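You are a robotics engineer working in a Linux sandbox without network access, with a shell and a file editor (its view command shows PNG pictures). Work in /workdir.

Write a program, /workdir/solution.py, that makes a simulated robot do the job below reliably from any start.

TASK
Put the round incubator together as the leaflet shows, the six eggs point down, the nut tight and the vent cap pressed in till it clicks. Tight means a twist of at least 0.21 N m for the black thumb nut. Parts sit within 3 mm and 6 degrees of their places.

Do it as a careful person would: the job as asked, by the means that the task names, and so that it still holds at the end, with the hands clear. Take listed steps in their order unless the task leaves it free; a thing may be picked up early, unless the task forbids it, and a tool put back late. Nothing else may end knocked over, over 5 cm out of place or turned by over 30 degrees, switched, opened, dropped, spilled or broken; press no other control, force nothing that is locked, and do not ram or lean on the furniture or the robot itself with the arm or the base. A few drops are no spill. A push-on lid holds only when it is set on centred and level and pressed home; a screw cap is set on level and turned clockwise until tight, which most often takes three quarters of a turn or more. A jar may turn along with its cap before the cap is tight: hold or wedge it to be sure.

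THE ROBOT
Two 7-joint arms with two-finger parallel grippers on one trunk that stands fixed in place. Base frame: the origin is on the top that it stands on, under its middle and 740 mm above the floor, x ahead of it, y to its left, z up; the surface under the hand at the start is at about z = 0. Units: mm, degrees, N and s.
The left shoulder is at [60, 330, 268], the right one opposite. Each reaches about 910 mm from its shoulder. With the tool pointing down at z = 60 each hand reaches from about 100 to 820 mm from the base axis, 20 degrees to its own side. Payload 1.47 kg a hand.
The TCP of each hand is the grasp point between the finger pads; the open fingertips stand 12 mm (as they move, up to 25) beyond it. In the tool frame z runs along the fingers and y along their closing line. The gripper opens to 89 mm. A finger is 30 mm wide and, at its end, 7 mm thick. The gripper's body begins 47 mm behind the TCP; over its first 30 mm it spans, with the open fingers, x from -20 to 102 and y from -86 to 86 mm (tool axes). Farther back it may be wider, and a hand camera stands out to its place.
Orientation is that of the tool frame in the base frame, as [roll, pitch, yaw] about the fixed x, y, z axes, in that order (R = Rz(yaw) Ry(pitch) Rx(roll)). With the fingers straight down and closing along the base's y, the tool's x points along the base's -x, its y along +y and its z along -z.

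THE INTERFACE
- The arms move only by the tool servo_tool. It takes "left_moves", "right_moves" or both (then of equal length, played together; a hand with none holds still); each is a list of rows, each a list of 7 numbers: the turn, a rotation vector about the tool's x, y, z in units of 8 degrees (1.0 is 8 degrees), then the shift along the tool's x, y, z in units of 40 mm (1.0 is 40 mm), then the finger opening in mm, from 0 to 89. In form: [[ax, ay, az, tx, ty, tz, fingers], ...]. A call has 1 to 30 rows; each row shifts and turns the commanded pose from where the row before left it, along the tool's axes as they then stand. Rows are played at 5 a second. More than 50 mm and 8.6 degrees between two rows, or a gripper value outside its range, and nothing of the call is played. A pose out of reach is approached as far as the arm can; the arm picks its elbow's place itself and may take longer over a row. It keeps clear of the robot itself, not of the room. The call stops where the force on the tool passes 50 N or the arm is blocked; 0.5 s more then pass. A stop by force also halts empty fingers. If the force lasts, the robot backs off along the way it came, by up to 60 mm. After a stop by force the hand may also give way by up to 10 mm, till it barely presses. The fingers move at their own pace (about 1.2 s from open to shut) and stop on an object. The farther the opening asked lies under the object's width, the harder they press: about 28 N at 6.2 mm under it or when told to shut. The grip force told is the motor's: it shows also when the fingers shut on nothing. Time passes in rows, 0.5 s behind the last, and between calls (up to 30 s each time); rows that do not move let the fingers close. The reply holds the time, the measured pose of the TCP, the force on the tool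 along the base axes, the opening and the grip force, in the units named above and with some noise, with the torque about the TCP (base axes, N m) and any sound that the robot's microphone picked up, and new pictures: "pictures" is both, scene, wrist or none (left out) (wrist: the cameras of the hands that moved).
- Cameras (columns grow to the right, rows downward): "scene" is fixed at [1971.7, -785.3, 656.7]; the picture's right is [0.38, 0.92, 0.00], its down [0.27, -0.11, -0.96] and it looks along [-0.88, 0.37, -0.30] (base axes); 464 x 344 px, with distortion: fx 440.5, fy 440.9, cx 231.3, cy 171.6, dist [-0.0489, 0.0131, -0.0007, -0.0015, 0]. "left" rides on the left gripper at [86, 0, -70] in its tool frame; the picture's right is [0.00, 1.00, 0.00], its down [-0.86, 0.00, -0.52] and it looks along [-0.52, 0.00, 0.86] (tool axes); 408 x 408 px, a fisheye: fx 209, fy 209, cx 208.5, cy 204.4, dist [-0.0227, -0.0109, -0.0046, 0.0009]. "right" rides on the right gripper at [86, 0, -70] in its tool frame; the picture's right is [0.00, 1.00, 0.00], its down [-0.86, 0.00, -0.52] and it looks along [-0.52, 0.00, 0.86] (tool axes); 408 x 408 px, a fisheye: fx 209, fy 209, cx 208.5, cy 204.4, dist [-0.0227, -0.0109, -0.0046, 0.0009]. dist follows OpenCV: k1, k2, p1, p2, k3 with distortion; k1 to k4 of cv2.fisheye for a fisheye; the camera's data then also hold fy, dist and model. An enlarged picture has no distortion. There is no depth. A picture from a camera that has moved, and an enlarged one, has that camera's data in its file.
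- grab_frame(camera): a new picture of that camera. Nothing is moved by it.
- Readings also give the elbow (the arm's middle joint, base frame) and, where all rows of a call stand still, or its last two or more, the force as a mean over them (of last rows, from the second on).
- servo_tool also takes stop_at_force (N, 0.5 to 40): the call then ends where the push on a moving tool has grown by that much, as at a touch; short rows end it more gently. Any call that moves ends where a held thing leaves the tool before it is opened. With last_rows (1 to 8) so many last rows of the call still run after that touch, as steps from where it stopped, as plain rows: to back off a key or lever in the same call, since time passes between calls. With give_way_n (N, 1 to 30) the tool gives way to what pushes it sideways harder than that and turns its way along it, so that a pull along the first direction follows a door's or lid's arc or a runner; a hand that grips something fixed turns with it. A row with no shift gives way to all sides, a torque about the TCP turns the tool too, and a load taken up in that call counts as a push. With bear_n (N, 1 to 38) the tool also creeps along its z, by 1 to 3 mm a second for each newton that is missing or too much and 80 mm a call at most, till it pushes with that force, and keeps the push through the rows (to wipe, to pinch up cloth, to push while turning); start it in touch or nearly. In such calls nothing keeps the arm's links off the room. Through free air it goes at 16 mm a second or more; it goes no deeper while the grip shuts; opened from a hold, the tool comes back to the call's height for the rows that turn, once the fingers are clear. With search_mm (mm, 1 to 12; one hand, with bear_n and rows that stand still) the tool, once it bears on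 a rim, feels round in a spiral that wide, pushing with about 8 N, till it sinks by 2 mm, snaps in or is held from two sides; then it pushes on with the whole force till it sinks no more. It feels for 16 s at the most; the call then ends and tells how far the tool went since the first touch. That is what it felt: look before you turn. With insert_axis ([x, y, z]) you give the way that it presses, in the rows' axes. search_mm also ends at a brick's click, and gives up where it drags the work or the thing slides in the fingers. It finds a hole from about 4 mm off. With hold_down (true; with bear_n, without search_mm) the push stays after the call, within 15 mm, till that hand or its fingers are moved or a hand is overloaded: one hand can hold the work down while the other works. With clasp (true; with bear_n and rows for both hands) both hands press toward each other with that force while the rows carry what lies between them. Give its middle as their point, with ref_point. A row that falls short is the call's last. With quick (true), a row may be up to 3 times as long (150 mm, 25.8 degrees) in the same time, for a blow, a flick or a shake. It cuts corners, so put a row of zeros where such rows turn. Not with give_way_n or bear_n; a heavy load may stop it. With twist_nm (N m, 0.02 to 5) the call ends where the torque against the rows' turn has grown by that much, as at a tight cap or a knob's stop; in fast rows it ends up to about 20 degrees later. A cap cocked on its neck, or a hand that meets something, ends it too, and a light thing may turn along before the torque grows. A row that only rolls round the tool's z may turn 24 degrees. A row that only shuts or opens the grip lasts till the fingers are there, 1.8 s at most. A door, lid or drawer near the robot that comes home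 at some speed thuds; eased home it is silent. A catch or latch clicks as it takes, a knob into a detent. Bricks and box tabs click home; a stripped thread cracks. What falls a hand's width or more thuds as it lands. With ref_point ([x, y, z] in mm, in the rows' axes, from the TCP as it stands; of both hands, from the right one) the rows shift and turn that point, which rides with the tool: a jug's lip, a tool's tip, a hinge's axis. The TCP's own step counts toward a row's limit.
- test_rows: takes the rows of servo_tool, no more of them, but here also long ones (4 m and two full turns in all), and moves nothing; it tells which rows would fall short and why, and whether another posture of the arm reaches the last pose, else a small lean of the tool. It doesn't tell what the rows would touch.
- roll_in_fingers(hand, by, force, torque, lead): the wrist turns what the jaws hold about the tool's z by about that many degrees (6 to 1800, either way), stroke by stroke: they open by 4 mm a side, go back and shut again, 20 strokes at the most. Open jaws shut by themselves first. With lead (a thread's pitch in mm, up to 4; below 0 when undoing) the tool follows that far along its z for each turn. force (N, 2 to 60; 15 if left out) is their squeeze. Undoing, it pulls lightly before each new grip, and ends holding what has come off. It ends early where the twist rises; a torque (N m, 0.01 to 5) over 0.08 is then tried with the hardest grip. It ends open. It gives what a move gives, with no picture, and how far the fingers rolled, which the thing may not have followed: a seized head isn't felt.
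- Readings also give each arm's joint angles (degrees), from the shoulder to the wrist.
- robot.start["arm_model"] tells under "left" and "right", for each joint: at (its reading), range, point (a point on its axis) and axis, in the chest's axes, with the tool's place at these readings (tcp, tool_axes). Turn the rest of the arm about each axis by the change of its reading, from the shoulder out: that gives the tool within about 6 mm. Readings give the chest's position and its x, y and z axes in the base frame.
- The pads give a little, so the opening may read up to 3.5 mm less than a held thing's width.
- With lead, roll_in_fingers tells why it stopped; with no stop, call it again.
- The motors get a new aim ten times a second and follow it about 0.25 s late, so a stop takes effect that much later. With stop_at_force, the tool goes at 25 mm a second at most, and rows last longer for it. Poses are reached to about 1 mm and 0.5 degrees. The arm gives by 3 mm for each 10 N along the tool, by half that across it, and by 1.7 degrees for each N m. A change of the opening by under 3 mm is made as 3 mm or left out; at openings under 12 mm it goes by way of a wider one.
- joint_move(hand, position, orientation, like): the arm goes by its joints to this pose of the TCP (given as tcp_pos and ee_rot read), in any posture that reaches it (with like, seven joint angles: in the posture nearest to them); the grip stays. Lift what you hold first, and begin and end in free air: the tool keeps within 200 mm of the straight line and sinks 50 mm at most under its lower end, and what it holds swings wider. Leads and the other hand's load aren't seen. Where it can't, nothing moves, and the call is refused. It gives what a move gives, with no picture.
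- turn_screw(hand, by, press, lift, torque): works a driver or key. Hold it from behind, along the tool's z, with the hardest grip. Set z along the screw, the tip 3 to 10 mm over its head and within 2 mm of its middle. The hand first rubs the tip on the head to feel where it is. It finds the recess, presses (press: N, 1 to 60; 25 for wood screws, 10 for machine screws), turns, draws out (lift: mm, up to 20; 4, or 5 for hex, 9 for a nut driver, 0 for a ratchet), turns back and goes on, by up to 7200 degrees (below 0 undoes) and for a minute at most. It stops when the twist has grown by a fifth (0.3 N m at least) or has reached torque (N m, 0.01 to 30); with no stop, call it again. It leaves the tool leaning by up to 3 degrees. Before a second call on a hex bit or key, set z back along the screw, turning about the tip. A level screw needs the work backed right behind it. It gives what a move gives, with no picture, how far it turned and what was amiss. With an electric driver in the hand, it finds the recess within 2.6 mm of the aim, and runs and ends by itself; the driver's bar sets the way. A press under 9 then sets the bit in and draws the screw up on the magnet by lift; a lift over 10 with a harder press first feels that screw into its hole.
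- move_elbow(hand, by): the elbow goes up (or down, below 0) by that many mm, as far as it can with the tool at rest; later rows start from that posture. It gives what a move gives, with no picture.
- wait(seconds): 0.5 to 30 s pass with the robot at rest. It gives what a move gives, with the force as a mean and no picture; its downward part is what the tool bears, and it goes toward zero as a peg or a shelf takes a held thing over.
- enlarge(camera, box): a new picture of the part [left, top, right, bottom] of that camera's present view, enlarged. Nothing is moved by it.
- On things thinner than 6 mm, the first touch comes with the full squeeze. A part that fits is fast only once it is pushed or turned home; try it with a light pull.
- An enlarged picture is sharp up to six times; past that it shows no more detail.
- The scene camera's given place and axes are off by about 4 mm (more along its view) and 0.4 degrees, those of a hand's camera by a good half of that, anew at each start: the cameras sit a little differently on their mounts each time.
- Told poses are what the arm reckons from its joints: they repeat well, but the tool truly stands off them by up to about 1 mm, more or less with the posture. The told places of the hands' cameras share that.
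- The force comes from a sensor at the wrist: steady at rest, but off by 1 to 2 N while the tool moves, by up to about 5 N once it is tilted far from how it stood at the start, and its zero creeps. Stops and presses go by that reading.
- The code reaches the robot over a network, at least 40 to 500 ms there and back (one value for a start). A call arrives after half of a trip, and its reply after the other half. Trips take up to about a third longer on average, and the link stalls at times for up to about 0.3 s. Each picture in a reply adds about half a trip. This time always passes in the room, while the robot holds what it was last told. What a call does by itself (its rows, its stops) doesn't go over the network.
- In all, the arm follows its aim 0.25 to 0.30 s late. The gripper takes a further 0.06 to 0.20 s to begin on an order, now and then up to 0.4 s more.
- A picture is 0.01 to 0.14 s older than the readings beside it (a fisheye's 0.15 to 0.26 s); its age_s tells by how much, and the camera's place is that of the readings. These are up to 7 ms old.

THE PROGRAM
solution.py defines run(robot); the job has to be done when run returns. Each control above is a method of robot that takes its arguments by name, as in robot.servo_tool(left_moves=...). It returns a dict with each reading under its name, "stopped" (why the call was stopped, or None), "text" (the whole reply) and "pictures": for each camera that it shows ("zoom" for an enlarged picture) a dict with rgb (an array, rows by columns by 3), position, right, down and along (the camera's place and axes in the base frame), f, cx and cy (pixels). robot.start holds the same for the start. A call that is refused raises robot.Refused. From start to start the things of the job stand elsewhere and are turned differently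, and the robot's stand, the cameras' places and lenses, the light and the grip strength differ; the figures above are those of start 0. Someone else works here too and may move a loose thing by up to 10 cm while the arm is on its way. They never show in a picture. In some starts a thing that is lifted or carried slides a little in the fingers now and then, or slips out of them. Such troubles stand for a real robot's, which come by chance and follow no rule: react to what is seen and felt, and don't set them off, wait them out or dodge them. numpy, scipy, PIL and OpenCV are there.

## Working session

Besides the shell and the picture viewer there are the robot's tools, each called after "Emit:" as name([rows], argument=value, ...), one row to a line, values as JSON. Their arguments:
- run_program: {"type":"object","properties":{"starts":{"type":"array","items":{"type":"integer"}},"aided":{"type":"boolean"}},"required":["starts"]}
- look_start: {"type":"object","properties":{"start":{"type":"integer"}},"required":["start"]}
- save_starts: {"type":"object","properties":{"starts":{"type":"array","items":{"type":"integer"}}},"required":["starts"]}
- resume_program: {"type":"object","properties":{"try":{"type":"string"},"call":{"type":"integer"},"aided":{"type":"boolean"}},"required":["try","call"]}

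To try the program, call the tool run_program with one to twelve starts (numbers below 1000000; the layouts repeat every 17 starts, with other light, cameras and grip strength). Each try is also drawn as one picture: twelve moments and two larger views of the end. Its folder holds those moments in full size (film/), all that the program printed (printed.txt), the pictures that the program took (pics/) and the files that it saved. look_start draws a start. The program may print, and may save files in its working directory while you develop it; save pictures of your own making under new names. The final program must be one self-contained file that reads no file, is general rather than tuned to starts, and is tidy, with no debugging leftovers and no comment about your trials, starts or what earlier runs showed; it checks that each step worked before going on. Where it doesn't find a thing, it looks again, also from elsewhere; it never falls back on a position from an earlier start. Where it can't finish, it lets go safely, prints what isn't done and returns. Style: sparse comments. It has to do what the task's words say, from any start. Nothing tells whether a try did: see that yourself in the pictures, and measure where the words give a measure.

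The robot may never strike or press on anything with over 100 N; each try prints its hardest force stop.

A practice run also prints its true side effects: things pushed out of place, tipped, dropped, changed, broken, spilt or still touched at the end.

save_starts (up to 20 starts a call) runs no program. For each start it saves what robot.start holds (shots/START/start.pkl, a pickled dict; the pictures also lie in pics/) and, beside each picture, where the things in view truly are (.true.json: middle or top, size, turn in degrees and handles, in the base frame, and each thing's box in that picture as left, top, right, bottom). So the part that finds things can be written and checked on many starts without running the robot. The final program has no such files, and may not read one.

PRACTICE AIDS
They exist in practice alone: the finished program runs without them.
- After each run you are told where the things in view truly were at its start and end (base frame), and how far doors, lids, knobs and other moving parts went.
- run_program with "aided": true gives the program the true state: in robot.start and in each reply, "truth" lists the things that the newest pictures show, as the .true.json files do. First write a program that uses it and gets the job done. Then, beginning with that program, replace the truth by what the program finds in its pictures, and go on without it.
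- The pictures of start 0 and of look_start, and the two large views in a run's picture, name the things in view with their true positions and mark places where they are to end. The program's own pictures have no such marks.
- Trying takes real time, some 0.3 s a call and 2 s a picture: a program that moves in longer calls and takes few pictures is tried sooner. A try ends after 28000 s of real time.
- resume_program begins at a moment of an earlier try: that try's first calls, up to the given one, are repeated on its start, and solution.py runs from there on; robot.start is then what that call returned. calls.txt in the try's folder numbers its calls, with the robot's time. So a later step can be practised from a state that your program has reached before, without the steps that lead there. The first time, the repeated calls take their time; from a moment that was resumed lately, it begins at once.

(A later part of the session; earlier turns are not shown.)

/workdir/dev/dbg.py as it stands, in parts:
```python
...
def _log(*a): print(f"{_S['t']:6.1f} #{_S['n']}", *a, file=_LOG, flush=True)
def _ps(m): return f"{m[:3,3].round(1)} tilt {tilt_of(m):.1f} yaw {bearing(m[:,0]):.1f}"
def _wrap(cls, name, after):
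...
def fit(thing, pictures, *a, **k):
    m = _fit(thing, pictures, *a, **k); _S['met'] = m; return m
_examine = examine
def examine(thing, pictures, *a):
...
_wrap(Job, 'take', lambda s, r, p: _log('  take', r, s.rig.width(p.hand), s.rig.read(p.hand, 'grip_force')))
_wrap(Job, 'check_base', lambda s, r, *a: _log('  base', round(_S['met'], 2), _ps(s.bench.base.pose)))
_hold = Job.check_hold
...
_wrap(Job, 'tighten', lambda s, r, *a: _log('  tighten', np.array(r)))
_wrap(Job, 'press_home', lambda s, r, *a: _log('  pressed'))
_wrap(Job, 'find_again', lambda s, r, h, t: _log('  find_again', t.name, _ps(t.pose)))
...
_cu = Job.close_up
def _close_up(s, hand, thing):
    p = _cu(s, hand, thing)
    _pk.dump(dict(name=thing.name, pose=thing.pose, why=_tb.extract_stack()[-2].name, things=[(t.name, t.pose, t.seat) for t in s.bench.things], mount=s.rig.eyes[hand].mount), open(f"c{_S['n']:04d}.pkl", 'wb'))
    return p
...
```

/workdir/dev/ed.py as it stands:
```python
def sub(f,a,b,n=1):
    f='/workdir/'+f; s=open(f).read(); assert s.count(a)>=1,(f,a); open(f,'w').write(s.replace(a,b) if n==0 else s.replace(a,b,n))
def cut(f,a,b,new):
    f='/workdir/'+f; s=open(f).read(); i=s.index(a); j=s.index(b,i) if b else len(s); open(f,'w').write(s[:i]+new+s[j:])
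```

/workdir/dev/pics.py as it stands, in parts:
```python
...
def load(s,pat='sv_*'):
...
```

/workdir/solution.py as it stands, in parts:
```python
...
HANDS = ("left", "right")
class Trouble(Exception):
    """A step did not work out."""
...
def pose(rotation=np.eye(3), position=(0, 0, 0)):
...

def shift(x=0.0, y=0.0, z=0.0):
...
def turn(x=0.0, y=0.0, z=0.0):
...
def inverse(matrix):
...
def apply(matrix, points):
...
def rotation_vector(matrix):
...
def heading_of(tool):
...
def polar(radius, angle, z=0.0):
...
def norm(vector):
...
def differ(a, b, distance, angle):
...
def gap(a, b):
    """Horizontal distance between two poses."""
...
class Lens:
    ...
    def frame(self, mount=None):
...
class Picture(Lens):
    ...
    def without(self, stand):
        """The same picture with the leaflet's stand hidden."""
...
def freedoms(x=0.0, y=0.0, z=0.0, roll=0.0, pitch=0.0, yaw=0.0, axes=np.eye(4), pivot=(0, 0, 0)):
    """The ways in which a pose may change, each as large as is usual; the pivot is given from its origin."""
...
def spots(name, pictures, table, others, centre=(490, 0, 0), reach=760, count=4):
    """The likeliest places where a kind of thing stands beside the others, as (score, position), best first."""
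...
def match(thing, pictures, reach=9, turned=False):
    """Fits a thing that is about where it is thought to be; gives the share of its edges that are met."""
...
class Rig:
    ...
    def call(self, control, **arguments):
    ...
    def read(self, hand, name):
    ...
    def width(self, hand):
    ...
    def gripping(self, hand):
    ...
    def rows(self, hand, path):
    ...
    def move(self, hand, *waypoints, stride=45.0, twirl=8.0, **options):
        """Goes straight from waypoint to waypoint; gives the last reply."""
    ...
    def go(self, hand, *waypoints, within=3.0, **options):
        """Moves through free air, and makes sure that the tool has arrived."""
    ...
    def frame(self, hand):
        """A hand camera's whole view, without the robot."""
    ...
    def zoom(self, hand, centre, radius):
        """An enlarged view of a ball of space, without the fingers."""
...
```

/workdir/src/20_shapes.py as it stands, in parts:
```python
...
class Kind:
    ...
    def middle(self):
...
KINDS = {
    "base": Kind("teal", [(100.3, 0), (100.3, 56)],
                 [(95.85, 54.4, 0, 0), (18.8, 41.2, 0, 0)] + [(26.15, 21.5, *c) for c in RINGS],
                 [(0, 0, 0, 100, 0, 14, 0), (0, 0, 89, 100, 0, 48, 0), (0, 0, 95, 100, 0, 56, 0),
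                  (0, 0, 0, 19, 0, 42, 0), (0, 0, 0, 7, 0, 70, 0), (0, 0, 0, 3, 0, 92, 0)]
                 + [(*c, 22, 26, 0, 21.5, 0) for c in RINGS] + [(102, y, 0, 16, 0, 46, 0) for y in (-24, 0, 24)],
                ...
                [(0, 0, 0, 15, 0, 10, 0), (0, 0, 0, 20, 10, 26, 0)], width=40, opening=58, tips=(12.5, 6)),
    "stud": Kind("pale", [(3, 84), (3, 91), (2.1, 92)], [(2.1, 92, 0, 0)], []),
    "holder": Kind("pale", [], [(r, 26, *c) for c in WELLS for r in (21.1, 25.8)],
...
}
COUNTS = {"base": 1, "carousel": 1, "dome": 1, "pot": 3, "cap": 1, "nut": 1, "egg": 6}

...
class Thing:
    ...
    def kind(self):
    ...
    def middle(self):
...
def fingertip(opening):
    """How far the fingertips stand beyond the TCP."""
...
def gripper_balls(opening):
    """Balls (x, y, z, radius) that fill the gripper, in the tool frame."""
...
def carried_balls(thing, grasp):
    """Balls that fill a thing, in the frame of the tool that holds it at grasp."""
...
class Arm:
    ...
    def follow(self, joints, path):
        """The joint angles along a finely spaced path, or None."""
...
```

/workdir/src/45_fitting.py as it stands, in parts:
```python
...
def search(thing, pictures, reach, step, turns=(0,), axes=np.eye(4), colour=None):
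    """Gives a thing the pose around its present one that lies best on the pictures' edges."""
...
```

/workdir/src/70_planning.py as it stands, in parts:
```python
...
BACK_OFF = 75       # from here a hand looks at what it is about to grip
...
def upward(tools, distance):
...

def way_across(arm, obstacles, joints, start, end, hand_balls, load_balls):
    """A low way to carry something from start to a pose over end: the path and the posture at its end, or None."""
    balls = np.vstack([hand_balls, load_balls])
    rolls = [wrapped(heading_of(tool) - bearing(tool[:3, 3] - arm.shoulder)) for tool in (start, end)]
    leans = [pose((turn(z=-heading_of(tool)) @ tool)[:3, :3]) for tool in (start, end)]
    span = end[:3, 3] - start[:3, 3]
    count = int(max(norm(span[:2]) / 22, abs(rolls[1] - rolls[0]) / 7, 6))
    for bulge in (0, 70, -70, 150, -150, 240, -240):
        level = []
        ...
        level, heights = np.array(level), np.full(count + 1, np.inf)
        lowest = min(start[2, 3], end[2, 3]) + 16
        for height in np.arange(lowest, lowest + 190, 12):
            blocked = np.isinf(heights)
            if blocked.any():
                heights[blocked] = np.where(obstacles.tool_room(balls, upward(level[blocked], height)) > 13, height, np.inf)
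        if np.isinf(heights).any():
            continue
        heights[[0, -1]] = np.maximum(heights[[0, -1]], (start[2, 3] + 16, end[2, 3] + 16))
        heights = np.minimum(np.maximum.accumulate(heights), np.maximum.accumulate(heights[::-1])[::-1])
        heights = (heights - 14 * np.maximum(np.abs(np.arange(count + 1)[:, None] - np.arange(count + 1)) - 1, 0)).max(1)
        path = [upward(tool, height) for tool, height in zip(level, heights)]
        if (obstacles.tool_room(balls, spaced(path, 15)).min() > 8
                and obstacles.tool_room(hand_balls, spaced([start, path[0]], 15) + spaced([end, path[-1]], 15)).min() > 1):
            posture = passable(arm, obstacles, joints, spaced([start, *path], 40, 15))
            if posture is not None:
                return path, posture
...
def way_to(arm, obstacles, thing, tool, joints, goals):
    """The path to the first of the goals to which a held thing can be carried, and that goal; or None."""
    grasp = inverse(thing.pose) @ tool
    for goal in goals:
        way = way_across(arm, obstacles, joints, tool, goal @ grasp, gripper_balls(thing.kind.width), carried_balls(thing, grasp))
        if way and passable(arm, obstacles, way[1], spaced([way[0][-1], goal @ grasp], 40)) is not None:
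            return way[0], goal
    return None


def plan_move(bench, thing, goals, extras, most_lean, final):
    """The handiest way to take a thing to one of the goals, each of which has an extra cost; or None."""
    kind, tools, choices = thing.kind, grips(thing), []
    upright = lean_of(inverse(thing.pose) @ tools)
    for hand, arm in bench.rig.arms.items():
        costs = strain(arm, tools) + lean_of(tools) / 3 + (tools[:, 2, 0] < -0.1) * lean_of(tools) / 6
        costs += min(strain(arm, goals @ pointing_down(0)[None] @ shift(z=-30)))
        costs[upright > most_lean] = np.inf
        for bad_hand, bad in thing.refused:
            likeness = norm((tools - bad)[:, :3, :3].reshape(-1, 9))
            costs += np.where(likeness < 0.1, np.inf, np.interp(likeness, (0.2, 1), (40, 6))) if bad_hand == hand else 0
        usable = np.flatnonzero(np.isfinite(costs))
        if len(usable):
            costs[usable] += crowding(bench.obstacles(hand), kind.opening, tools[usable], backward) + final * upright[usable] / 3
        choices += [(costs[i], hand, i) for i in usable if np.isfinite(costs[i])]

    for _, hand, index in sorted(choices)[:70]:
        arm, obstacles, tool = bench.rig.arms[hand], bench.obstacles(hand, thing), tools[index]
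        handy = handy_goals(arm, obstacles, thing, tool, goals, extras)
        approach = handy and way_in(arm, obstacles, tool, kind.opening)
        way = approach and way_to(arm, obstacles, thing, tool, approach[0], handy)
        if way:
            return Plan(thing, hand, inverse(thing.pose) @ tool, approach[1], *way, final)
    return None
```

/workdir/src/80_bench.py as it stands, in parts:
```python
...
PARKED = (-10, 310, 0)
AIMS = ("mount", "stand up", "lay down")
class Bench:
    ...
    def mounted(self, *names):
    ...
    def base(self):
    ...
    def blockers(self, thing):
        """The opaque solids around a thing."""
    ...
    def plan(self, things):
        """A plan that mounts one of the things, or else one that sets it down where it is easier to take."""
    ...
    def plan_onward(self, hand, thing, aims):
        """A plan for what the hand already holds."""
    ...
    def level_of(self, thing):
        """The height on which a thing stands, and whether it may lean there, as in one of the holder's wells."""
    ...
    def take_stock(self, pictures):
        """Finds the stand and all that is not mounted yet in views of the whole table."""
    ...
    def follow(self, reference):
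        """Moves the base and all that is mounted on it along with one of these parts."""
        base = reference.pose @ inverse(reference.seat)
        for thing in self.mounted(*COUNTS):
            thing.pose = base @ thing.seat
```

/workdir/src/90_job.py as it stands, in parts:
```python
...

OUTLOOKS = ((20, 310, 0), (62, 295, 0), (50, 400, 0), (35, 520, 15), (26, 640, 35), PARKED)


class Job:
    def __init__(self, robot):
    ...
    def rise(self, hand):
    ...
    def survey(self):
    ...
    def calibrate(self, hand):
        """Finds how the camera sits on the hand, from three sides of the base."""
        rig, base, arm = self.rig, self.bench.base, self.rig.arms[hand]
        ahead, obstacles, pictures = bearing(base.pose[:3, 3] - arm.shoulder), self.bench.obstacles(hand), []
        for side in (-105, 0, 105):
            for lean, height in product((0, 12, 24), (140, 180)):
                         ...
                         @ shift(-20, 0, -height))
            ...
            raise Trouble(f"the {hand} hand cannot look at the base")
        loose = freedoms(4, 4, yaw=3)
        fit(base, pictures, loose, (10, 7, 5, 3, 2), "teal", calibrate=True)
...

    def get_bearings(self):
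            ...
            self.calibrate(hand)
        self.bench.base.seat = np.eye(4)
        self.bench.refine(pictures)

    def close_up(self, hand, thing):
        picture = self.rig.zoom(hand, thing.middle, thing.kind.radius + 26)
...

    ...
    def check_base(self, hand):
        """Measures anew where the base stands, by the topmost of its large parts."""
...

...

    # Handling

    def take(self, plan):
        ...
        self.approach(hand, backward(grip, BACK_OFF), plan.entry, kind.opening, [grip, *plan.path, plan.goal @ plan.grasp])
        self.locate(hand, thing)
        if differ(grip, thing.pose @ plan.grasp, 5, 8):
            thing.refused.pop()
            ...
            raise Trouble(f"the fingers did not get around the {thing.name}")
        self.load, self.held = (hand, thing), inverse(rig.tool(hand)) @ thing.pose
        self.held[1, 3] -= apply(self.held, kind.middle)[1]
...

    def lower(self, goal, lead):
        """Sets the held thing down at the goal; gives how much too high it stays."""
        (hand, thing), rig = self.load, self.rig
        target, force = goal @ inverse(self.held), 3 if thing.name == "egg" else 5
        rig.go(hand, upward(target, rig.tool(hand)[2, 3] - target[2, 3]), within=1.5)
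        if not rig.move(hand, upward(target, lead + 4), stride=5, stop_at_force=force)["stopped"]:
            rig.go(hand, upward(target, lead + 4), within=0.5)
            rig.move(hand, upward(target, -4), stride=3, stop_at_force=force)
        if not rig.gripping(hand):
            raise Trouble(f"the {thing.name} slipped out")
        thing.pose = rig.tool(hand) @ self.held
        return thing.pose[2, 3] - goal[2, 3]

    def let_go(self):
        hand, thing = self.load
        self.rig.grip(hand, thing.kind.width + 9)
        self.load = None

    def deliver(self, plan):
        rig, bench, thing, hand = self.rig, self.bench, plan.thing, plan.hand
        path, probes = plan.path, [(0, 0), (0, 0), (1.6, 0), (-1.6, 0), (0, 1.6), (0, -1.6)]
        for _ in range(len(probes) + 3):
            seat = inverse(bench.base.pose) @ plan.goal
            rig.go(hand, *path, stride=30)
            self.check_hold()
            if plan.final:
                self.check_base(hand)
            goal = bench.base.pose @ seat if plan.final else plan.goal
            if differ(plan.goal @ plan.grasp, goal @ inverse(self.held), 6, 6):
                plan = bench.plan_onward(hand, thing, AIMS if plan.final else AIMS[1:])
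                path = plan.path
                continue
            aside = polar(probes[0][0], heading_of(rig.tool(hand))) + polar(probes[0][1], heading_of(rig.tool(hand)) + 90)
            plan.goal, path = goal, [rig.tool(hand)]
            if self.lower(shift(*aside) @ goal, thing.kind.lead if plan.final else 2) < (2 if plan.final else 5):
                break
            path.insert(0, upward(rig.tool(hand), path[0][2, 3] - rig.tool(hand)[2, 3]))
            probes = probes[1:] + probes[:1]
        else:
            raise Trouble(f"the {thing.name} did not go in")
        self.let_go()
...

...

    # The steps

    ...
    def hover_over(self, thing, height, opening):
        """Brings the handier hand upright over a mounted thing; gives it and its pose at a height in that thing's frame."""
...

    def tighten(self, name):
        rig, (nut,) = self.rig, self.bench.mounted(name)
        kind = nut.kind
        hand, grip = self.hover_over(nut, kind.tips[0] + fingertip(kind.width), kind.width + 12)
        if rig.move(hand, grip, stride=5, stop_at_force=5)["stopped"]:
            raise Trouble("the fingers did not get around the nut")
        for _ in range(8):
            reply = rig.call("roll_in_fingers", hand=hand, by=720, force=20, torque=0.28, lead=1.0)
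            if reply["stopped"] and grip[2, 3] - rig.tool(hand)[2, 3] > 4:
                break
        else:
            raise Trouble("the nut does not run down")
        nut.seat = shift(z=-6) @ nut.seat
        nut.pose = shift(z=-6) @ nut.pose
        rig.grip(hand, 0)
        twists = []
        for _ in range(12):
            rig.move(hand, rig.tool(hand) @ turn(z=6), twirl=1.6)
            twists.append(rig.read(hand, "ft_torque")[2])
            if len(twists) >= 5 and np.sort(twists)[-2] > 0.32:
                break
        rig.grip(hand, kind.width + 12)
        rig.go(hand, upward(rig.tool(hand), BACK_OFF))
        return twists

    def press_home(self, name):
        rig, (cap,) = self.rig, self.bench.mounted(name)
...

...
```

```bash
cd /workdir/dev; python - <<'EOF'
from ed import *
S='src/20_shapes.py'
sub(S,'(0, 0, 0, 7, 0, 70, 0), (0, 0, 0, 3, 0, 92, 0)]','(0, 0, 0, 7, 0, 70, 0)]')
sub(S,'[(2.1, 92, 0, 0)], []),','[(2.1, 92, 0, 0)], [(0, 0, 0, 3, 70, 92, 0)]),')
sub(S,'COUNTS = {','GUIDES = {"pot": "base", "carousel": "base", "nut": "stud", "egg": "carousel", "dome": "carousel", "cap": "dome"}\nCOUNTS = {')
P='src/70_planning.py'
sub(P,'def way_across(arm, obstacles, joints, start, end, hand_balls, load_balls):','def way_across(arm, obstacles, joints, start, end, hand_balls, load_balls, hover):')
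sub(P,'(start[2, 3] + 16, end[2, 3] + 16))','(start[2, 3] + 16, end[2, 3] + hover))')
sub(P,'''        way = way_across(arm, obstacles, joints, tool, goal @ grasp, gripper_balls(thing.kind.width), carried_balls(thing, grasp))
''','''        way = way_across(arm, obstacles, joints, tool, goal @ grasp, gripper_balls(thing.kind.width),
                         carried_balls(thing, grasp), thing.kind.lead + 20)
''')
sub(P,'''        costs[upright > most_lean] = np.inf
''','''        costs += max(0, 340 - norm(thing.middle[:2] - arm.shoulder[:2] * (1, -1))) / 6 + max(
            0, 160 - thing.middle[0]) / 6 * (thing.middle[1] * arm.shoulder[1] < 0)
        costs[upright > most_lean] = np.inf
''')
B='src/80_bench.py'
sub(B,'''        for thing in self.mounted(*COUNTS):
''','''        for thing in self.mounted(*KINDS):
''')
J='src/90_job.py'
sub(J,'loose = freedoms(4, 4, yaw=3)','loose = freedoms(4, 4, 0.4, yaw=3)')
sub(J,'''        self.bench.base.seat = np.eye(4)
''','''        self.bench.base.seat = np.eye(4)
        self.bench.things.append(Thing("stud", self.bench.base.pose, np.eye(4)))
''')
cut(J,'    def close_up','    # Handling','''    def close_up(self, hand, thing, centre=None):
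        """An enlarged view of a thing, or of its part around a centre."""
        radius = thing.kind.radius + 26
        picture = self.rig.zoom(hand, *((thing.middle, radius) if centre is None else (centre, min(radius, 80))))
        picture.blockers = self.bench.blockers(thing)
        return picture

    def miss(self, hand, thing):
        self.missed = hand, thing
        raise Trouble(f"the {thing.name} is not where it was expected")

    def locate(self, hand, thing):
        """Finds out from nearby how and where exactly a loose thing lies."""
        trial = copy(thing)
        if examine(trial, [self.close_up(hand, thing)], *self.bench.level_of(thing)) < 0.55:
            self.miss(hand, thing)
        thing.pose = trial.pose

    def measure(self, hand, thing, centre=None, lean=0):
        """The exact pose of a thing that should be within a few millimetres of its place."""
        picture = self.close_up(hand, thing, centre)
        freedom = freedoms(2, 2, 0.6, lean, lean, bool(thing.kind.turns), pivot=thing.middle - thing.pose[:3, 3])
        trials = [copy(thing), copy(thing)]
        search(trials[1], [picture], 8, 1)
        met, trial = max(((fit(trial, [picture], freedom), trial) for trial in trials), key=lambda pair: pair[0])
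        if met < 0.5:
            self.miss(hand, thing)
        return trial.pose

    def find_again(self, hand, thing):
        """Looks for a thing that is not where it was, first around the hand, then all over the table."""
        bench = self.bench
        if thing.seat is not None:
            thing = bench.mounted("base", "carousel", "dome")[-1]
        others = [other for other in bench.things if other is not thing and (thing.seat is None or other.seat is None)]
        level = 0 if thing.seat is None else thing.seat[2, 3]
        if not self.load:
            self.rise(hand)
        for looker in (hand, HANDS[hand == "left"]):
            view = self.rig.frame(looker).without(bench.stand)
            for score, place in spots(thing.name, [view], bench.table, others, (*thing.pose[:2, 3], level), 190, 3):
                trial = Thing(thing.name, pose(thing.pose[:3, :3] if thing.kind.turns else np.eye(3), place))
                if score > 0.4 and match(trial, [view], turned=True) > 0.3:
                    picture = self.rig.zoom(looker, trial.middle, trial.kind.radius + 26)
                    if examine(trial, [picture], *bench.level_of(trial)) > 0.45:
                        if gap(thing.pose, trial.pose) > 5:
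                            thing.refused = []
                        thing.pose = trial.pose
                        if thing.seat is not None:
                            bench.follow(thing)
                        return
        if thing.seat is not None:
            raise Trouble("the base was not found again")
        bench.take_stock(self.survey())

    def check_guide(self, hand, thing, goal):
        """Measures anew where the base stands, by the part that takes the thing."""
        (guide,) = self.bench.mounted(GUIDES[thing.name])
        centre = goal[:3, 3] + polar(thing.kind.radius, heading_of(self.rig.tool(hand)), 10)
        guide.pose = self.measure(hand, guide, guide.middle if guide.name == "stud" else centre)
        self.bench.follow(guide)

    def check_hold(self):
        """Measures how the thing sits between the fingers."""
        hand, thing = self.load
        tool = self.rig.tool(hand)
        thing.pose = tool @ self.held
        picture = self.close_up(hand, thing)
        yaw, pivot = 2 * bool(thing.kind.turns), thing.middle - thing.pose[:3, 3]
        steady, slid = copy(thing), copy(thing)
        met = fit(steady, [picture], freedoms(1, 1, 0.6, 0, 0.5, yaw, tool, pivot))
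        if met < 0.75:
            search(slid, [picture], 15, 1.5, range(-16, 17, 8), tool @ turn(x=90))
            slid_met = fit(slid, [picture], freedoms(3, 1, 3, 0, 6, yaw, tool, pivot), (3, 2.5, 2, 1.5, 1, 0.7, 0.7))
            if slid_met > met + 0.06:
                steady, met = slid, slid_met
        if met < 0.4:
            raise Trouble(f"the {thing.name} does not sit in the fingers as it should")
        thing.pose, self.held = steady.pose, inverse(tool) @ steady.pose

''')
cut(J,'''        self.locate(hand, thing)
        if differ(rig.tool''','        self.load, self.held = (hand','''        thing.pose = self.measure(hand, thing)
        if differ(rig.tool(hand), thing.pose @ plan.grasp, 3.5, 10):
            raise Trouble(f"the fingers did not get around the {thing.name}")
''')
cut(J,'    def lower','    # The steps','''    def lower(self, goal, lead):
        """Sets the held thing down at the goal."""
        (hand, thing), rig = self.load, self.rig
        target, force = goal @ inverse(self.held), 3 if thing.name == "egg" else 5
        rig.go(hand, upward(target, rig.tool(hand)[2, 3] - target[2, 3]), within=1.5)
        if not rig.move(hand, upward(target, lead + 4), stride=5, stop_at_force=force)["stopped"]:
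            rig.go(hand, upward(target, lead + 4), within=0.5)
            rig.move(hand, upward(target, -4), stride=3, stop_at_force=force)

    def height_over(self, goal):
        """How far the held thing is above its goal."""
        hand, thing = self.load
        if not self.rig.gripping(hand):
            raise Trouble(f"the {thing.name} slipped out")
        thing.pose = self.rig.tool(hand) @ self.held
        return thing.pose[2, 3] - goal[2, 3]

    def feel_in(self, goal):
        """Feels around for the guide on whose rim the held thing has come to rest."""
        (hand, thing), rig = self.load, self.rig
        rig.call("servo_tool", **{f"{hand}_moves": rig.rows(hand, [rig.tool(hand)] * 3)}, bear_n=8, search_mm=3.5,
                 insert_axis=(-rig.tool(hand)[2, :3]).tolist())
        if 2 < self.height_over(goal) < thing.kind.lead:
            rig.move(hand, upward(rig.tool(hand), -thing.kind.lead), stride=3, stop_at_force=3)

    def let_go(self):
        hand, thing = self.load
        self.rig.grip(hand, thing.kind.release)
        self.load = None

    def deliver(self, plan):
        rig, bench, thing, hand = self.rig, self.bench, plan.thing, plan.hand
        path, touches = plan.path, 0
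        for _ in range(7):
            seat = inverse(bench.base.pose) @ plan.goal
            rig.go(hand, *path, stride=30)
            self.check_hold()
            if plan.final:
                try:
                    self.check_guide(hand, thing, plan.goal)
                except Trouble:
                    self.find_again(*self.missed)
            goal = bench.base.pose @ seat if plan.final else plan.goal
            if self.missed or differ(plan.goal @ plan.grasp, goal @ inverse(self.held), 6, 6):
                plan, self.missed = bench.plan_onward(hand, thing, AIMS if plan.final else AIMS[1:]), None
                path = plan.path
                continue
            plan.goal, path = goal, [rig.tool(hand)]
            self.lower(goal, thing.kind.lead if plan.final else 2)
            if plan.final and touches and thing.name != "egg" and 2 < self.height_over(goal) < thing.kind.lead + 3:
                self.feel_in(goal)
            if self.height_over(goal) < (2 if plan.final else 5):
                break
            path.insert(0, upward(rig.tool(hand), path[0][2, 3] - rig.tool(hand)[2, 3]))
            touches += 1
        else:
            raise Trouble(f"the {thing.name} did not go in")
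        self.let_go()
        thing.pose, thing.refused = shift(*(thing.pose - goal)[:2, 3]) @ goal, []
        rig.go(hand, upward(rig.tool(hand), BACK_OFF))
        found = self.measure(hand, thing, lean=5)
        if plan.final:
            if differ(found, thing.pose, 4, 7):
                self.miss(hand, thing)
            thing.seat = seat

    def recover(self):
        """Sets down what is still held, and looks for what went missing."""
        if self.load:
            (hand, thing), rig = self.load, self.rig
            thing.pose = rig.tool(hand) @ self.held
            with suppress(Trouble):
                if rig.gripping(hand):
                    self.deliver(self.bench.plan_onward(hand, thing, AIMS[1:]))
            if self.load:
                if rig.gripping(hand):
                    rig.move(hand, upward(rig.tool(hand), -rig.tool(hand)[2, 3]), stride=5, stop_at_force=3)
                self.missed = self.load
                self.let_go()
        if self.missed:
            missed, self.missed = self.missed, None
            self.find_again(*missed)

''')
sub(J,'''                self.check_base(hand)
                return hand, shift''','''                thing.pose = self.measure(hand, thing)
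                return hand, shift''')
cut(J,'    def tighten','    def press_home','''    def tighten(self, name):
        rig, (nut,) = self.rig, self.bench.mounted(name)
        height, opening = nut.kind.tips[0] + fingertip(nut.kind.width), nut.kind.width + 12
        hand, grip = self.hover_over(nut, height, opening)
        if rig.move(hand, grip, stride=5, stop_at_force=5)["stopped"]:
            raise Trouble("the fingers did not get around the nut")
        for _ in range(8):
            stiff = rig.call("roll_in_fingers", hand=hand, by=720, force=20, torque=0.28, lead=1.0)["stopped"]
            nut.seat = shift(z=np.clip(rig.tool(hand)[2, 3] - height, NUT_HOME, nut.seat[2, 3]))
            self.bench.follow(self.bench.base)
            if stiff and nut.seat[2, 3] < NUT_HOME + 2:
                break
        else:
            raise Trouble("the nut does not run down")
        rig.grip(hand, 0)
        twists = [0]
        while len(twists) < 6 or (len(twists) < 12 and sorted(twists)[-2] < TIGHT):
            rig.move(hand, rig.tool(hand) @ turn(z=6), twirl=1.6)
            twists.append(rig.read(hand, "ft_torque")[2])
        rig.grip(hand, opening)
        rig.go(hand, upward(rig.tool(hand), BACK_OFF))
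        print(np.round(twists, 2))
        return sorted(twists)[-2] >= TIGHT

''')
sub(J,'(26, 640, 35), PARKED)\n','(26, 640, 35), PARKED)\nNUT_HOME = 76       # the nut\'s height when it is run down\nTIGHT = 0.32        # N m, with a margin for the noise in the readings\n')
D='dev/dbg.py'
cut(D,"_wrap(Job, 'check_base'","_wrap(Job, 'press_home'",'''_me = Job.measure
def _measure(s, hand, thing, *a, **k):
    _S['mets'] = []
    try: r = _me(s, hand, thing, *a, **k)
    except Trouble: _log('  measure FAILED', thing.name, np.array(_S['mets'])); raise
    _log('  measure', thing.name, np.array(_S['mets']), _ps(r), 'moved', (r - thing.pose)[:3, 3]); return r
Job.measure = _measure
_hold = Job.check_hold
def _check_hold(s):
    hand, thing = s.load; before = s.held; _S['mets'] = []
    try: _hold(s)
    finally: _log('  hold', np.array(_S['mets']), np.r_[apply(s.held, thing.kind.middle) - apply(before, thing.kind.middle), rotation_vector(s.held @ inverse(before))], 'width', s.rig.width(hand))
Job.check_hold = _check_hold
_wrap(Job, 'lower', lambda s, r, g, *a: _log('  lower', (s.rig.tool(s.load[0]) @ s.held - g)[:3, 3], s.rig.read(s.load[0], 'wrist_force')))
_wrap(Job, 'feel_in', lambda s, r, g, *a: _log('  feel_in', (s.rig.tool(s.load[0]) @ s.held - g)[:3, 3], s.rig.read(s.load[0], 'wrist_force')))
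_wrap(Job, 'tighten', lambda s, r, *a: _log('  tighten', r))
''')
sub(D,"_S['met'] = m; return m","_S['met'] = m; _S.setdefault('mets', []).append(m); return m")
sub(D,"def _close_up(s, hand, thing):\n    p = _cu(s, hand, thing)","def _close_up(s, hand, thing, *a):\n    p = _cu(s, hand, thing, *a)")
sub(D,"why=_tb.extract_stack()[-2].name","why='/'.join(f.name for f in _tb.extract_stack()[-6:-1] if f.name[0] != '_' and f.name != 'new')")
EOF
./build.sh dev/dbg.py; python -c "import ast;ast.parse(open('/workdir/solution.py').read())"; python -m pyflakes ../solution.py 2>&1 | head; cat t8.py | head -40
```

```text
python3.13: No module named pyflakes
from pics import *
import time,sys
from t2 import true_things
class FakeRig:
    def __init__(s,st): s.arms={h:Arm(st['arm_model'][h],st) for h in HANDS}
def bench_of(s):
    P,e=load(s); T=true_things(s); st=pickle.load(open(RUNS[s]+'/start.pkl','rb'))
    P=[p for p in P if p.name!='sv_scene' and p.name[-1] not in '01']
    b=Bench(FakeRig(st)); b.table=Table(P); b.stand=find_stand(P,b.table)
    for k,L in T.items():
        for t in L:
            if k=='leaflet': continue
            c=np.array(t['centre'],float)
            if k=='base': p=shift(*(c[:2]-polar(8,t['yaw']-90)[:2]))@turn(z=t['yaw']-90)
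            elif t['tilt']>5: p=shift(*c)@turn(z={1:135,12:60}.get(s,0))@turn(y=t['tilt'])@shift(z=-27.5)
            else: p=shift(*c[:2],max(0,t['foot_top_z'][0]))@turn(z=t['yaw'])
            b.things.append(Thing(k,p))
    return b
if __name__=='__main__':
  for s in map(int,sys.argv[1:]):
    b=bench_of(s); line=f'{s}: '; t0=time.time()
    for k in SEATS:
        n=0
        while (loose:=[t for t in b.named(k) if t.seat is None]) and n<12:
            n+=1; t1=time.time()
            try: p=b.plan(loose)
            except Trouble as e:
                line+=f'[FAIL {k} {[t.pose[:2,3].round() for t in loose]} {time.time()-t1:.0f}s] '
                for t in loose: b.things.remove(t)
                break
            t=p.thing; tool=t.pose@p.grasp
            line+=f"{k[:3]}{p.hand[0].upper()}{np.sign(tool[2,0])*lean_of(tool):.0f}{'' if p.final else '>'+str(p.goal[:2,3].round())}{'(%ds)'%(time.time()-t1) if time.time()-t1>2 else ''} "
            t.pose=p.goal
            if p.final: t.seat=inverse(b.base.pose)@p.goal
    print(line,round(time.time()-t0))
```

Emit:
run_program(starts=[0,5,7,9], aided=true)

```text
start 0: the program ran to its end; ended at 1671 s after 1145 calls; force stops 0; side effects: ri hatch2 broken; picture: runs/023_start0/film.png
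truly, at the start (base frame, mm): round incubator base middle [420.0, -53.0, 46.0], turned 0.0 degrees; water pot middle [429.0, 99.0, 13.0], turned -82.0 degrees; water pot middle [416.0, -295.0, 13.0], turned 166.0 degrees; water pot middle [52.0, 111.0, 13.0], turned 13.0 degrees; egg carousel middle [181.0, -25.0, 17.0], turned -7.0 degrees; hatching egg middle [589.0, -67.0, 31.0], turned 0.0 degrees; hatching egg middle [672.0, -195.0, 27.0], turned 57.0 degrees; hatching egg middle [517.0, -274.0, 27.0], turned -169.0 degrees; hatching egg middle [802.0, -112.0, 27.0], turned -90.0 degrees; hatching egg middle [692.0, -321.0, 27.0], turned 13.0 degrees; hatching egg middle [425.0, -220.0, 27.0], turned -91.0 degrees; clear dome middle [634.0, 80.0, 48.0], turned -1.0 degrees; black thumb nut middle [328.0, -311.0, 9.0], turned 57.0 degrees; vent cap middle [48.0, -239.0, 13.0], turned 148.0 degrees; hatching egg holder middle [655.0, -100.0, 13.0], turned 0.0 degrees; leaflet middle [423.0, 314.0, 133.0], turned 0.0 degrees
truly, at the end (base frame, mm): round incubator base middle [420.0, -53.0, 46.0], turned -4.0 degrees; egg carousel middle [421.0, -45.0, 59.0], turned -64.0 degrees; hatching egg middle [589.0, -67.0, 31.0], turned 0.0 degrees; hatching egg middle [672.0, -195.0, 27.0], turned 57.0 degrees; hatching egg middle [2103.0, -7903.0, -60713.0], turned -136.0 degrees; hatching egg middle [342.0, -83.0, 74.0], turned -129.0 degrees; hatching egg middle [692.0, -321.0, 27.0], turned 13.0 degrees; hatching egg middle [238.0, -100.0, 27.0], turned -60.0 degrees; clear dome middle [634.0, 80.0, 48.0], turned -1.0 degrees; black thumb nut middle [420.0, -45.0, 85.0], turned 58.0 degrees; vent cap middle [48.0, -239.0, 13.0], turned 148.0 degrees; leaflet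 middle [423.0, 314.0, 133.0], turned 0.0 degrees
[0.   0.31 0.33 0.34 0.44 0.38]
the base was not found again
the base was not found again
the base was not found again
the base was not found again
the base was not found again
the base was not found again
the base was not found again
the base was not found again
the base was not found again
the right hand did not get through: stopped in row 9 (right hand): the held thing left the tool; the commanded pose is now the measured one
the base was not found again
the base was not found again
the base was not found again
the base was not found again
the base was not found again
the base was not found again
the base was not found again
the base was not found again
the base was not found again
the base was not found again
the base was not found again
the base was not found again
the base was not found again
the base was not found again
the base was not found again
the base was not found again
the base was not found again
the base was not found again
the base was not found again
the base was not found again
the base was not found again
the right hand did not get through: stopped in row 8 (right hand): the held thing left the tool; the commanded pose is now the measured one
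the base was not found again
the base was not found again
the base was not found again
the base was not found again
Not done: put the eggs in; put the dome on; put the cap in; press the cap home

start 5: the program ran to its end; ended at 1315 s after 639 calls; force stops 0; side effects: ri hatch5 broken; picture: runs/023_start5/film.png
truly, at the start (base frame, mm): round incubator base middle [480.0, 53.0, 46.0], turned -180.0 degrees; water pot middle [357.0, 218.0, 13.0], turned -73.0 degrees; water pot middle [572.0, 261.0, 13.0], turned -156.0 degrees; water pot middle [746.0, 133.0, 13.0], turned 8.0 degrees; egg carousel middle [823.0, -28.0, 17.0], turned -67.0 degrees; hatching egg middle [459.0, -96.0, 27.0], turned 11.0 degrees; hatching egg middle [475.0, 278.0, 27.0], turned -92.0 degrees; hatching egg middle [224.0, 338.0, 27.0], turned 115.0 degrees; hatching egg middle [306.0, 129.0, 31.0], turned -179.0 degrees; hatching egg middle [131.0, 141.0, 27.0], turned 84.0 degrees; hatching egg middle [403.0, 292.0, 27.0], turned 27.0 degrees; clear dome middle [250.0, -95.0, 48.0], turned 172.0 degrees; black thumb nut middle [848.0, 125.0, 9.0], turned 61.0 degrees; vent cap middle [647.0, 156.0, 13.0], turned 19.0 degrees; leaflet middle [590.0, -253.0, 133.0], turned 180.0 degrees; hatching egg holder middle [240.0, 95.0, 13.0], turned -179.0 degrees
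truly, at the end (base frame, mm): round incubator base middle [480.0, 53.0, 46.0], turned 180.0 degrees; egg carousel middle [480.0, 45.0, 59.0], turned -59.0 degrees; hatching egg middle [452.0, -5.0, 73.0], turned 12.0 degrees; hatching egg middle [419.0, 208.0, 21.0], turned -32.0 degrees; hatching egg middle [451.0, 95.0, 73.0], turned 86.0 degrees; hatching egg middle [538.0, 47.0, 73.0], turned 165.0 degrees; hatching egg middle [139.0, 178.0, 20.0], turned -172.0 degrees; hatching egg middle [-1199.0, 10896.0, -60713.0], turned 27.0 degrees; clear dome middle [250.0, -95.0, 48.0], turned 172.0 degrees; black thumb nut middle [480.0, 45.0, 85.0], turned -16.0 degrees; vent cap middle [647.0, 156.0, 13.0], turned 19.0 degrees; leaflet middle [590.0, -253.0, 133.0], turned 180.0 degrees
the left hand did not get through: stopped in row 7 (left hand): the held thing left the tool; the commanded pose is now the measured one
the left hand did not get through: stopped in row 5 (left hand): the held thing left the tool; the commanded pose is now the measured one
the base was not found again
the base was not found again
[0.   0.37 0.3  0.34 0.28 0.11]
the left hand did not get through: stopped in row 7 (left hand): the held thing left the tool; the commanded pose is now the measured one
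the left hand did not get through: stopped in row 6 (left hand): the held thing left the tool; the commanded pose is now the measured one
the fingers did not close on the egg
the fingers did not close on the egg
the egg is not where it was expected
the fingers did not close on the egg
the right arm cannot go the planned way
the right arm cannot go the planned way
the fingers did not close on the egg
the fingers did not close on the egg
the right arm cannot go the planned way
the fingers did not close on the egg
the fingers did not close on the egg
the fingers did not close on the egg
the right arm cannot go the planned way
the fingers did not close on the egg
the right arm cannot go the planned way
the fingers did not close on the egg
the fingers did not close on the egg
the egg is not where it was expected
the right arm cannot go the planned way
the fingers did not close on the egg
the right arm cannot go the planned way
the fingers did not close on the egg
the fingers did not close on the egg
the right arm cannot go the planned way
the right arm cannot go the planned way
the fingers did not close on the egg
the fingers did not close on the egg
the fingers did not close on the egg
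the fingers did not close on the egg
the fingers did not close on the egg
Not done: put the eggs in; put the dome on; put the cap in; press the cap home

start 7: the program ran to its end; ended at 1232 s after 658 calls; force stops 0; side effects: ri hatch4 broken; picture: runs/023_start7/film.png
truly, at the start (base frame, mm): round incubator base middle [380.0, 53.0, 46.0], turned -180.0 degrees; water pot middle [760.0, 37.0, 13.0], turned 32.0 degrees; water pot middle [414.0, 212.0, 13.0], turned -80.0 degrees; water pot middle [553.0, 299.0, 13.0], turned -170.0 degrees; egg carousel middle [614.0, 30.0, 17.0], turned 175.0 degrees; hatching egg middle [339.0, 223.0, 27.0], turned -148.0 degrees; hatching egg middle [145.0, 67.0, 31.0], turned -180.0 degrees; hatching egg middle [442.0, -123.0, 27.0], turned 70.0 degrees; hatching egg middle [499.0, 212.0, 27.0], turned -81.0 degrees; hatching egg middle [226.0, 244.0, 27.0], turned -68.0 degrees; hatching egg middle [62.0, 184.0, 27.0], turned 136.0 degrees; clear dome middle [166.0, -86.0, 48.0], turned 178.0 degrees; black thumb nut middle [741.0, 206.0, 9.0], turned -134.0 degrees; vent cap middle [846.0, 8.0, 13.0], turned -7.0 degrees; leaflet middle [400.0, -331.0, 133.0], turned 180.0 degrees; hatching egg holder middle [145.0, 100.0, 13.0], turned -180.0 degrees
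truly, at the end (base frame, mm): round incubator base middle [380.0, 54.0, 46.0], turned 179.0 degrees; egg carousel middle [380.0, 46.0, 59.0], turned 179.0 degrees; hatching egg middle [351.0, -5.0, 73.0], turned -149.0 degrees; hatching egg middle [321.0, 47.0, 81.0], turned -160.0 degrees; hatching egg middle [412.0, 93.0, 80.0], turned 46.0 degrees; hatching egg middle [353.0, 95.0, 74.0], turned -100.0 degrees; hatching egg middle [-1284.0, 9885.0, -60727.0], turned -25.0 degrees; hatching egg middle [251.0, 190.0, 20.0], turned -25.0 degrees; clear dome middle [166.0, -86.0, 48.0], turned 178.0 degrees; black thumb nut middle [380.0, 46.0, 85.0], turned -170.0 degrees; vent cap middle [846.0, 8.0, 13.0], turned -7.0 degrees; leaflet middle [400.0, -331.0, 133.0], turned 180.0 degrees
the base was not found again
[0.   0.43 0.3  0.27 0.31 0.06 0.09 0.26 0.34]
the fingers did not close on the egg
the fingers did not close on the egg
the egg slipped out
the fingers did not close on the egg
the egg slipped out
the fingers did not get around the egg
the fingers did not close on the egg
the right arm cannot go the planned way
the fingers did not close on the egg
the right arm cannot go the planned way
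the fingers did not close on the egg
the right arm cannot go the planned way
the right arm cannot go the planned way
the right arm cannot go the planned way
no way onward with the egg was found
the fingers did not close on the egg
the egg slipped out
the fingers did not close on the egg
the egg slipped out
the fingers did not close on the egg
the egg is not where it was expected
the egg is not where it was expected
the egg is not where it was expected
the egg is not where it was expected
the egg is not where it was expected
the egg is not where it was expected
the egg is not where it was expected
the egg is not where it was expected
the egg is not where it was expected
the fingers did not close on the egg
the egg is not where it was expected
the egg is not where it was expected
Not done: put the eggs in; put the dome on; put the cap in; press the cap home

start 9: the program ran to its end; ended at 201 s after 160 calls; force stops 0; side effects: none; picture: runs/023_start9/film.png
truly, at the start (base frame, mm): round incubator base middle [420.0, -172.0, 46.0], turned -87.0 degrees; water pot middle [383.0, -4.0, 13.0], turned -175.0 degrees; water pot middle [238.0, -290.0, 13.0], turned 53.0 degrees; water pot middle [22.0, 112.0, 13.0], turned 53.0 degrees; egg carousel middle [200.0, 74.0, 17.0], turned -4.0 degrees; hatching egg middle [386.0, 136.0, 27.0], turned 142.0 degrees; hatching egg middle [525.0, 94.0, 27.0], turned 95.0 degrees; hatching egg middle [509.0, 27.0, 27.0], turned -158.0 degrees; hatching egg middle [584.0, -238.0, 27.0], turned 138.0 degrees; hatching egg middle [829.0, -113.0, 27.0], turned -168.0 degrees; hatching egg middle [707.0, -265.0, 27.0], turned 136.0 degrees; clear dome middle [673.0, 90.0, 48.0], turned 1.0 degrees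; black thumb nut middle [59.0, -87.0, 9.0], turned 147.0 degrees; vent cap middle [167.0, -159.0, 13.0], turned -96.0 degrees; leaflet middle [374.0, 310.0, 133.0], turned 1.0 degrees; hatching egg holder middle [655.0, -100.0, 13.0], turned 0.0 degrees
truly, at the end (base frame, mm): round incubator base middle [420.0, -172.0, 46.0], turned -87.0 degrees; water pot middle [383.0, -4.0, 13.0], turned -175.0 degrees; water pot middle [238.0, -290.0, 13.0], turned 53.0 degrees; water pot middle [22.0, 112.0, 13.0], turned 53.0 degrees; egg carousel middle [200.0, 74.0, 17.0], turned -4.0 degrees; hatching egg middle [386.0, 136.0, 27.0], turned 142.0 degrees; hatching egg middle [525.0, 94.0, 27.0], turned 95.0 degrees; hatching egg middle [509.0, 27.0, 27.0], turned -158.0 degrees; hatching egg middle [584.0, -238.0, 27.0], turned 138.0 degrees; hatching egg middle [829.0, -113.0, 27.0], turned -168.0 degrees; hatching egg middle [707.0, -265.0, 27.0], turned 136.0 degrees; clear dome middle [673.0, 90.0, 48.0], turned 1.0 degrees; black thumb nut middle [59.0, -87.0, 9.0], turned 147.0 degrees; vent cap middle [167.0, -159.0, 13.0], turned -96.0 degrees; leaflet middle [374.0, 310.0, 133.0], turned 1.0 degrees
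the left hand cannot look at the base
the left hand cannot look at the base
the left hand cannot look at the base
Not done: find the base; put the pots in; put the carousel on; put the nut on; tighten the nut; put the eggs in; put the dome on; put the cap in; press the cap home
```

```bash
cd /workdir/runs; grep -n -B6 -A14 'left the tool' 023_start5/log.txt | grep -v '!!' | cut -c1-175 | head -120
```

```text
39- 214.7 #129   lower [0.9  0.75 0.37] [-0.5  0.   0.4]
40- 217.8 #132   measure pot [0.98 0.98] [478.9  97.6  13.1] tilt 0.3 yaw -60.3 moved [-0.52 -0.62  0.28]
41- 217.8 #132 PLAN carousel left [824.4 -26.5  -0.3] tilt 0.0 yaw -7.0 lean 60 heading -37 -> [680. 280.   0.] tilt 0.0 yaw 15.0 relay
42- 226.7 #137   examine carousel 0.9 [822.2 -29.   -0.6] tilt 0.0 yaw -7.4 moved [-2.2  -2.48 -0.29]
43- 231.9 #140   measure carousel [0.86 0.86] [822.9 -27.9  -0.6] tilt 0.0 yaw -7.4 moved [0.71 1.09 0.  ]
44- 234.6 #141   take True 29.5 20.8
45: 236.9 #142     servo_tool {} stopped: stopped in row 7 (left hand): the held thing left the tool heard: None
46- 236.9 #142       truth egg carousel [793.0, 41.0, 17.0] tilt 0 yaw -63.0
48- 242.3 #147   examine carousel 0.94 [792.1  41.9  -1. ] tilt 0.2 yaw -2.7 moved [-1.41 -0.43 -1.04]
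49- 242.3 #147   find_again carousel [792.1  41.9  -1. ] tilt 0.2 yaw -2.7
50- 242.3 #147 PLAN carousel left [792.1  41.9  -1. ] tilt 0.2 yaw -2.7 lean 24 heading -33 -> [478.3  45.4  41.3] tilt 0.0 yaw -0.3 final
51- 248.9 #151   examine carousel 0.92 [791.4  40.9  -1.2] tilt 0.2 yaw -2.8 moved [-0.68 -0.96 -0.18]
52- 254.2 #154   measure carousel [0.87 0.87] [791.6  40.9  -1.1] tilt 0.2 yaw -2.8 moved [0.2  0.02 0.08]
53- 256.9 #155   take True 29.5 20.7
54: 258.7 #156     servo_tool {} stopped: stopped in row 5 (left hand): the held thing left the tool heard: None
55- 258.7 #156       truth egg carousel [792.0, 37.0, 17.0] tilt 0 yaw -63.0
57- 263.8 #161   examine carousel 0.94 [790.5  38.4  -1.2] tilt 0.2 yaw -2.9 moved [-1.49 -0.61 -1.1 ]
58- 263.8 #161   find_again carousel [790.5  38.4  -1.2] tilt 0.2 yaw -2.9
59- 263.8 #161 PLAN carousel left [790.5  38.4  -1.2] tilt 0.2 yaw -2.9 lean 24 heading -33 -> [478.3  45.4  41.3] tilt 0.0 yaw -0.3 final
60- 269.6 #165   examine carousel 0.92 [790.3  38.   -1.5] tilt 0.2 yaw -2.9 moved [-0.17 -0.44 -0.33]
61- 274.9 #168   measure carousel [0.86 0.86] [790.5  37.8  -1.2] tilt 0.2 yaw -2.9 moved [ 0.21 -0.23  0.33]
62- 277.7 #169   take True 29.5 20.5
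63- 282.1 #170       truth egg carousel [479.0, 44.0, 130.0] tilt 0 yaw -60.0
64- 282.1 #171   hold [0.85] [-0.47  0.79  0.44  0.   -0.28  0.09] width 29.5
65- 282.1 #172   measure FAILED base [0. 0.]
67- 282.1 #174   ONWARD [620. 280.   0.] tilt 0.0 yaw 15.0 relay
68- 288.4 #175       truth egg carousel [620.0, 281.0, 66.0] tilt 0 yaw -44.0
69- 288.4 #176   hold [0.84] [-0.26  0.42 -0.67 -0.   -0.   -0.01] width 29.5
70- 288.4 #176   ONWARD [620. 280.   0.] tilt 0.0 yaw 15.0 relay
--
126- 598.7 #270     roll_in_fingers {'hand': 'left', 'by': 720, 'force': 20, 'torque': 0.28, 'lead': 1.0} stopped: the twist at the wrist rose to the torque asked for heard: N
127- 613.2 #278   tighten True
128- 613.2 #278 PLAN egg left [475.5 277.7  -0.5] tilt 0.0 yaw 0.0 lean 0 heading 0 -> [449.6  95.6  45.3] tilt 0.0 yaw -29.9 final
129- 622.0 #283   examine egg 0.94 [472.9 277.6  -0.6] tilt 0.0 yaw 0.0 moved [-2.54 -0.04 -0.11]
130- 627.0 #286   measure egg [0.96 0.96] [473.1 277.5  -1. ] tilt 0.0 yaw 0.0 moved [ 0.16 -0.14 -0.44]
131- 633.6 #287   take True 41.5 4.8
132: 635.6 #288     servo_tool {} stopped: stopped in row 7 (left hand): the held thing left the tool heard: None
133- 635.6 #288       truth hatching egg [432.0, 208.0, 22.0] tilt 68 yaw -30.0
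135- 637.2 #289       truth hatching egg [389.0, 236.0, 21.0] tilt 84 yaw 129.0
136- 639.7 #292   examine egg 0.77 [407.  256.1  18. ] tilt 84.0 yaw -46.6 moved [18.11 22.9  18.03]
137- 639.7 #292   find_again egg [407.  256.1  18. ] tilt 84.0 yaw -46.6
138- 639.7 #292 PLAN egg left [403.6 292.1  -0.4] tilt 0.0 yaw 0.0 lean 0 heading 45 -> [449.6  95.6  45.3] tilt 0.0 yaw -74.9 final
139- 646.1 #296   examine egg 0.94 [401.9 290.9  -0.8] tilt 0.0 yaw 0.0 moved [-1.69 -1.2  -0.44]
140- 651.4 #299   measure egg [0.9 0.9] [401.4 291.4  -1.1] tilt 0.0 yaw 0.0 moved [-0.51  0.46 -0.25]
141- 657.9 #300   take True 40.8 4.2
142: 659.9 #301     servo_tool {} stopped: stopped in row 6 (left hand): the held thing left the tool heard: crash
143- 659.9 #301       truth hatching egg [383.0, 243.0, 21.0] tilt 84 yaw 129.0
144- 659.9 #301       truth hatching egg [-1199.0, 10896.0, -60713.0] tilt 14 yaw 27.0
146- 661.4 #302       truth hatching egg [419.0, 209.0, 21.0] tilt 84 yaw -32.0
147- 665.4 #306   examine egg 0.71 [432.7 231.2  18.1] tilt 84.0 yaw -35.6 moved [16.91 22.16 18.13]
148- 665.4 #306   find_again egg [432.7 231.2  18.1] tilt 84.0 yaw -35.6
149- 665.4 #306 PLAN egg left [224.7 338.6  -0.4] tilt 0.0 yaw 0.0 lean 24 heading 0 -> [449.6  95.6  45.3] tilt 0.0 yaw -29.9 final
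150- 671.8 #310   examine egg 0.92 [221.7 337.4  -0.8] tilt 0.0 yaw 0.0 moved [-3.06 -1.12 -0.42]
151- 676.8 #313   measure egg [0.85 0.85] [221.3 337.2  -0.9] tilt 0.0 yaw 0.0 moved [-0.41 -0.21 -0.08]
152- 679.0 #314   take True 41.5 5.1
153- 683.4 #315       truth hatching egg [451.0, 94.0, 115.0] tilt 0 yaw 85.0
154- 683.4 #316   hold [0.77] [ 0.24  0.78 -0.07  0.   -0.04  0.  ] width 41.5
155- 683.4 #317   measure carousel [0.9 0.9] [478.7  45.8  41.3] tilt 0.0 yaw 0.4 moved [-0.02  0.32 -0.01]
156- 688.2 #319       truth hatching egg [450.0, 94.0, 89.0] tilt 0 yaw 85.0
157- 694.5 #323     servo_tool {'stop_at_force': 3} stopped: stopped in row 7 (left hand): touch heard: None
158- 694.5 #323       truth hatching egg [452.0, 95.0, 76.0] tilt 0 yaw 86.0
159- 694.5 #323   lower [ 0.48 -0.15  2.12] [-0.3  0.9  0.9]
```

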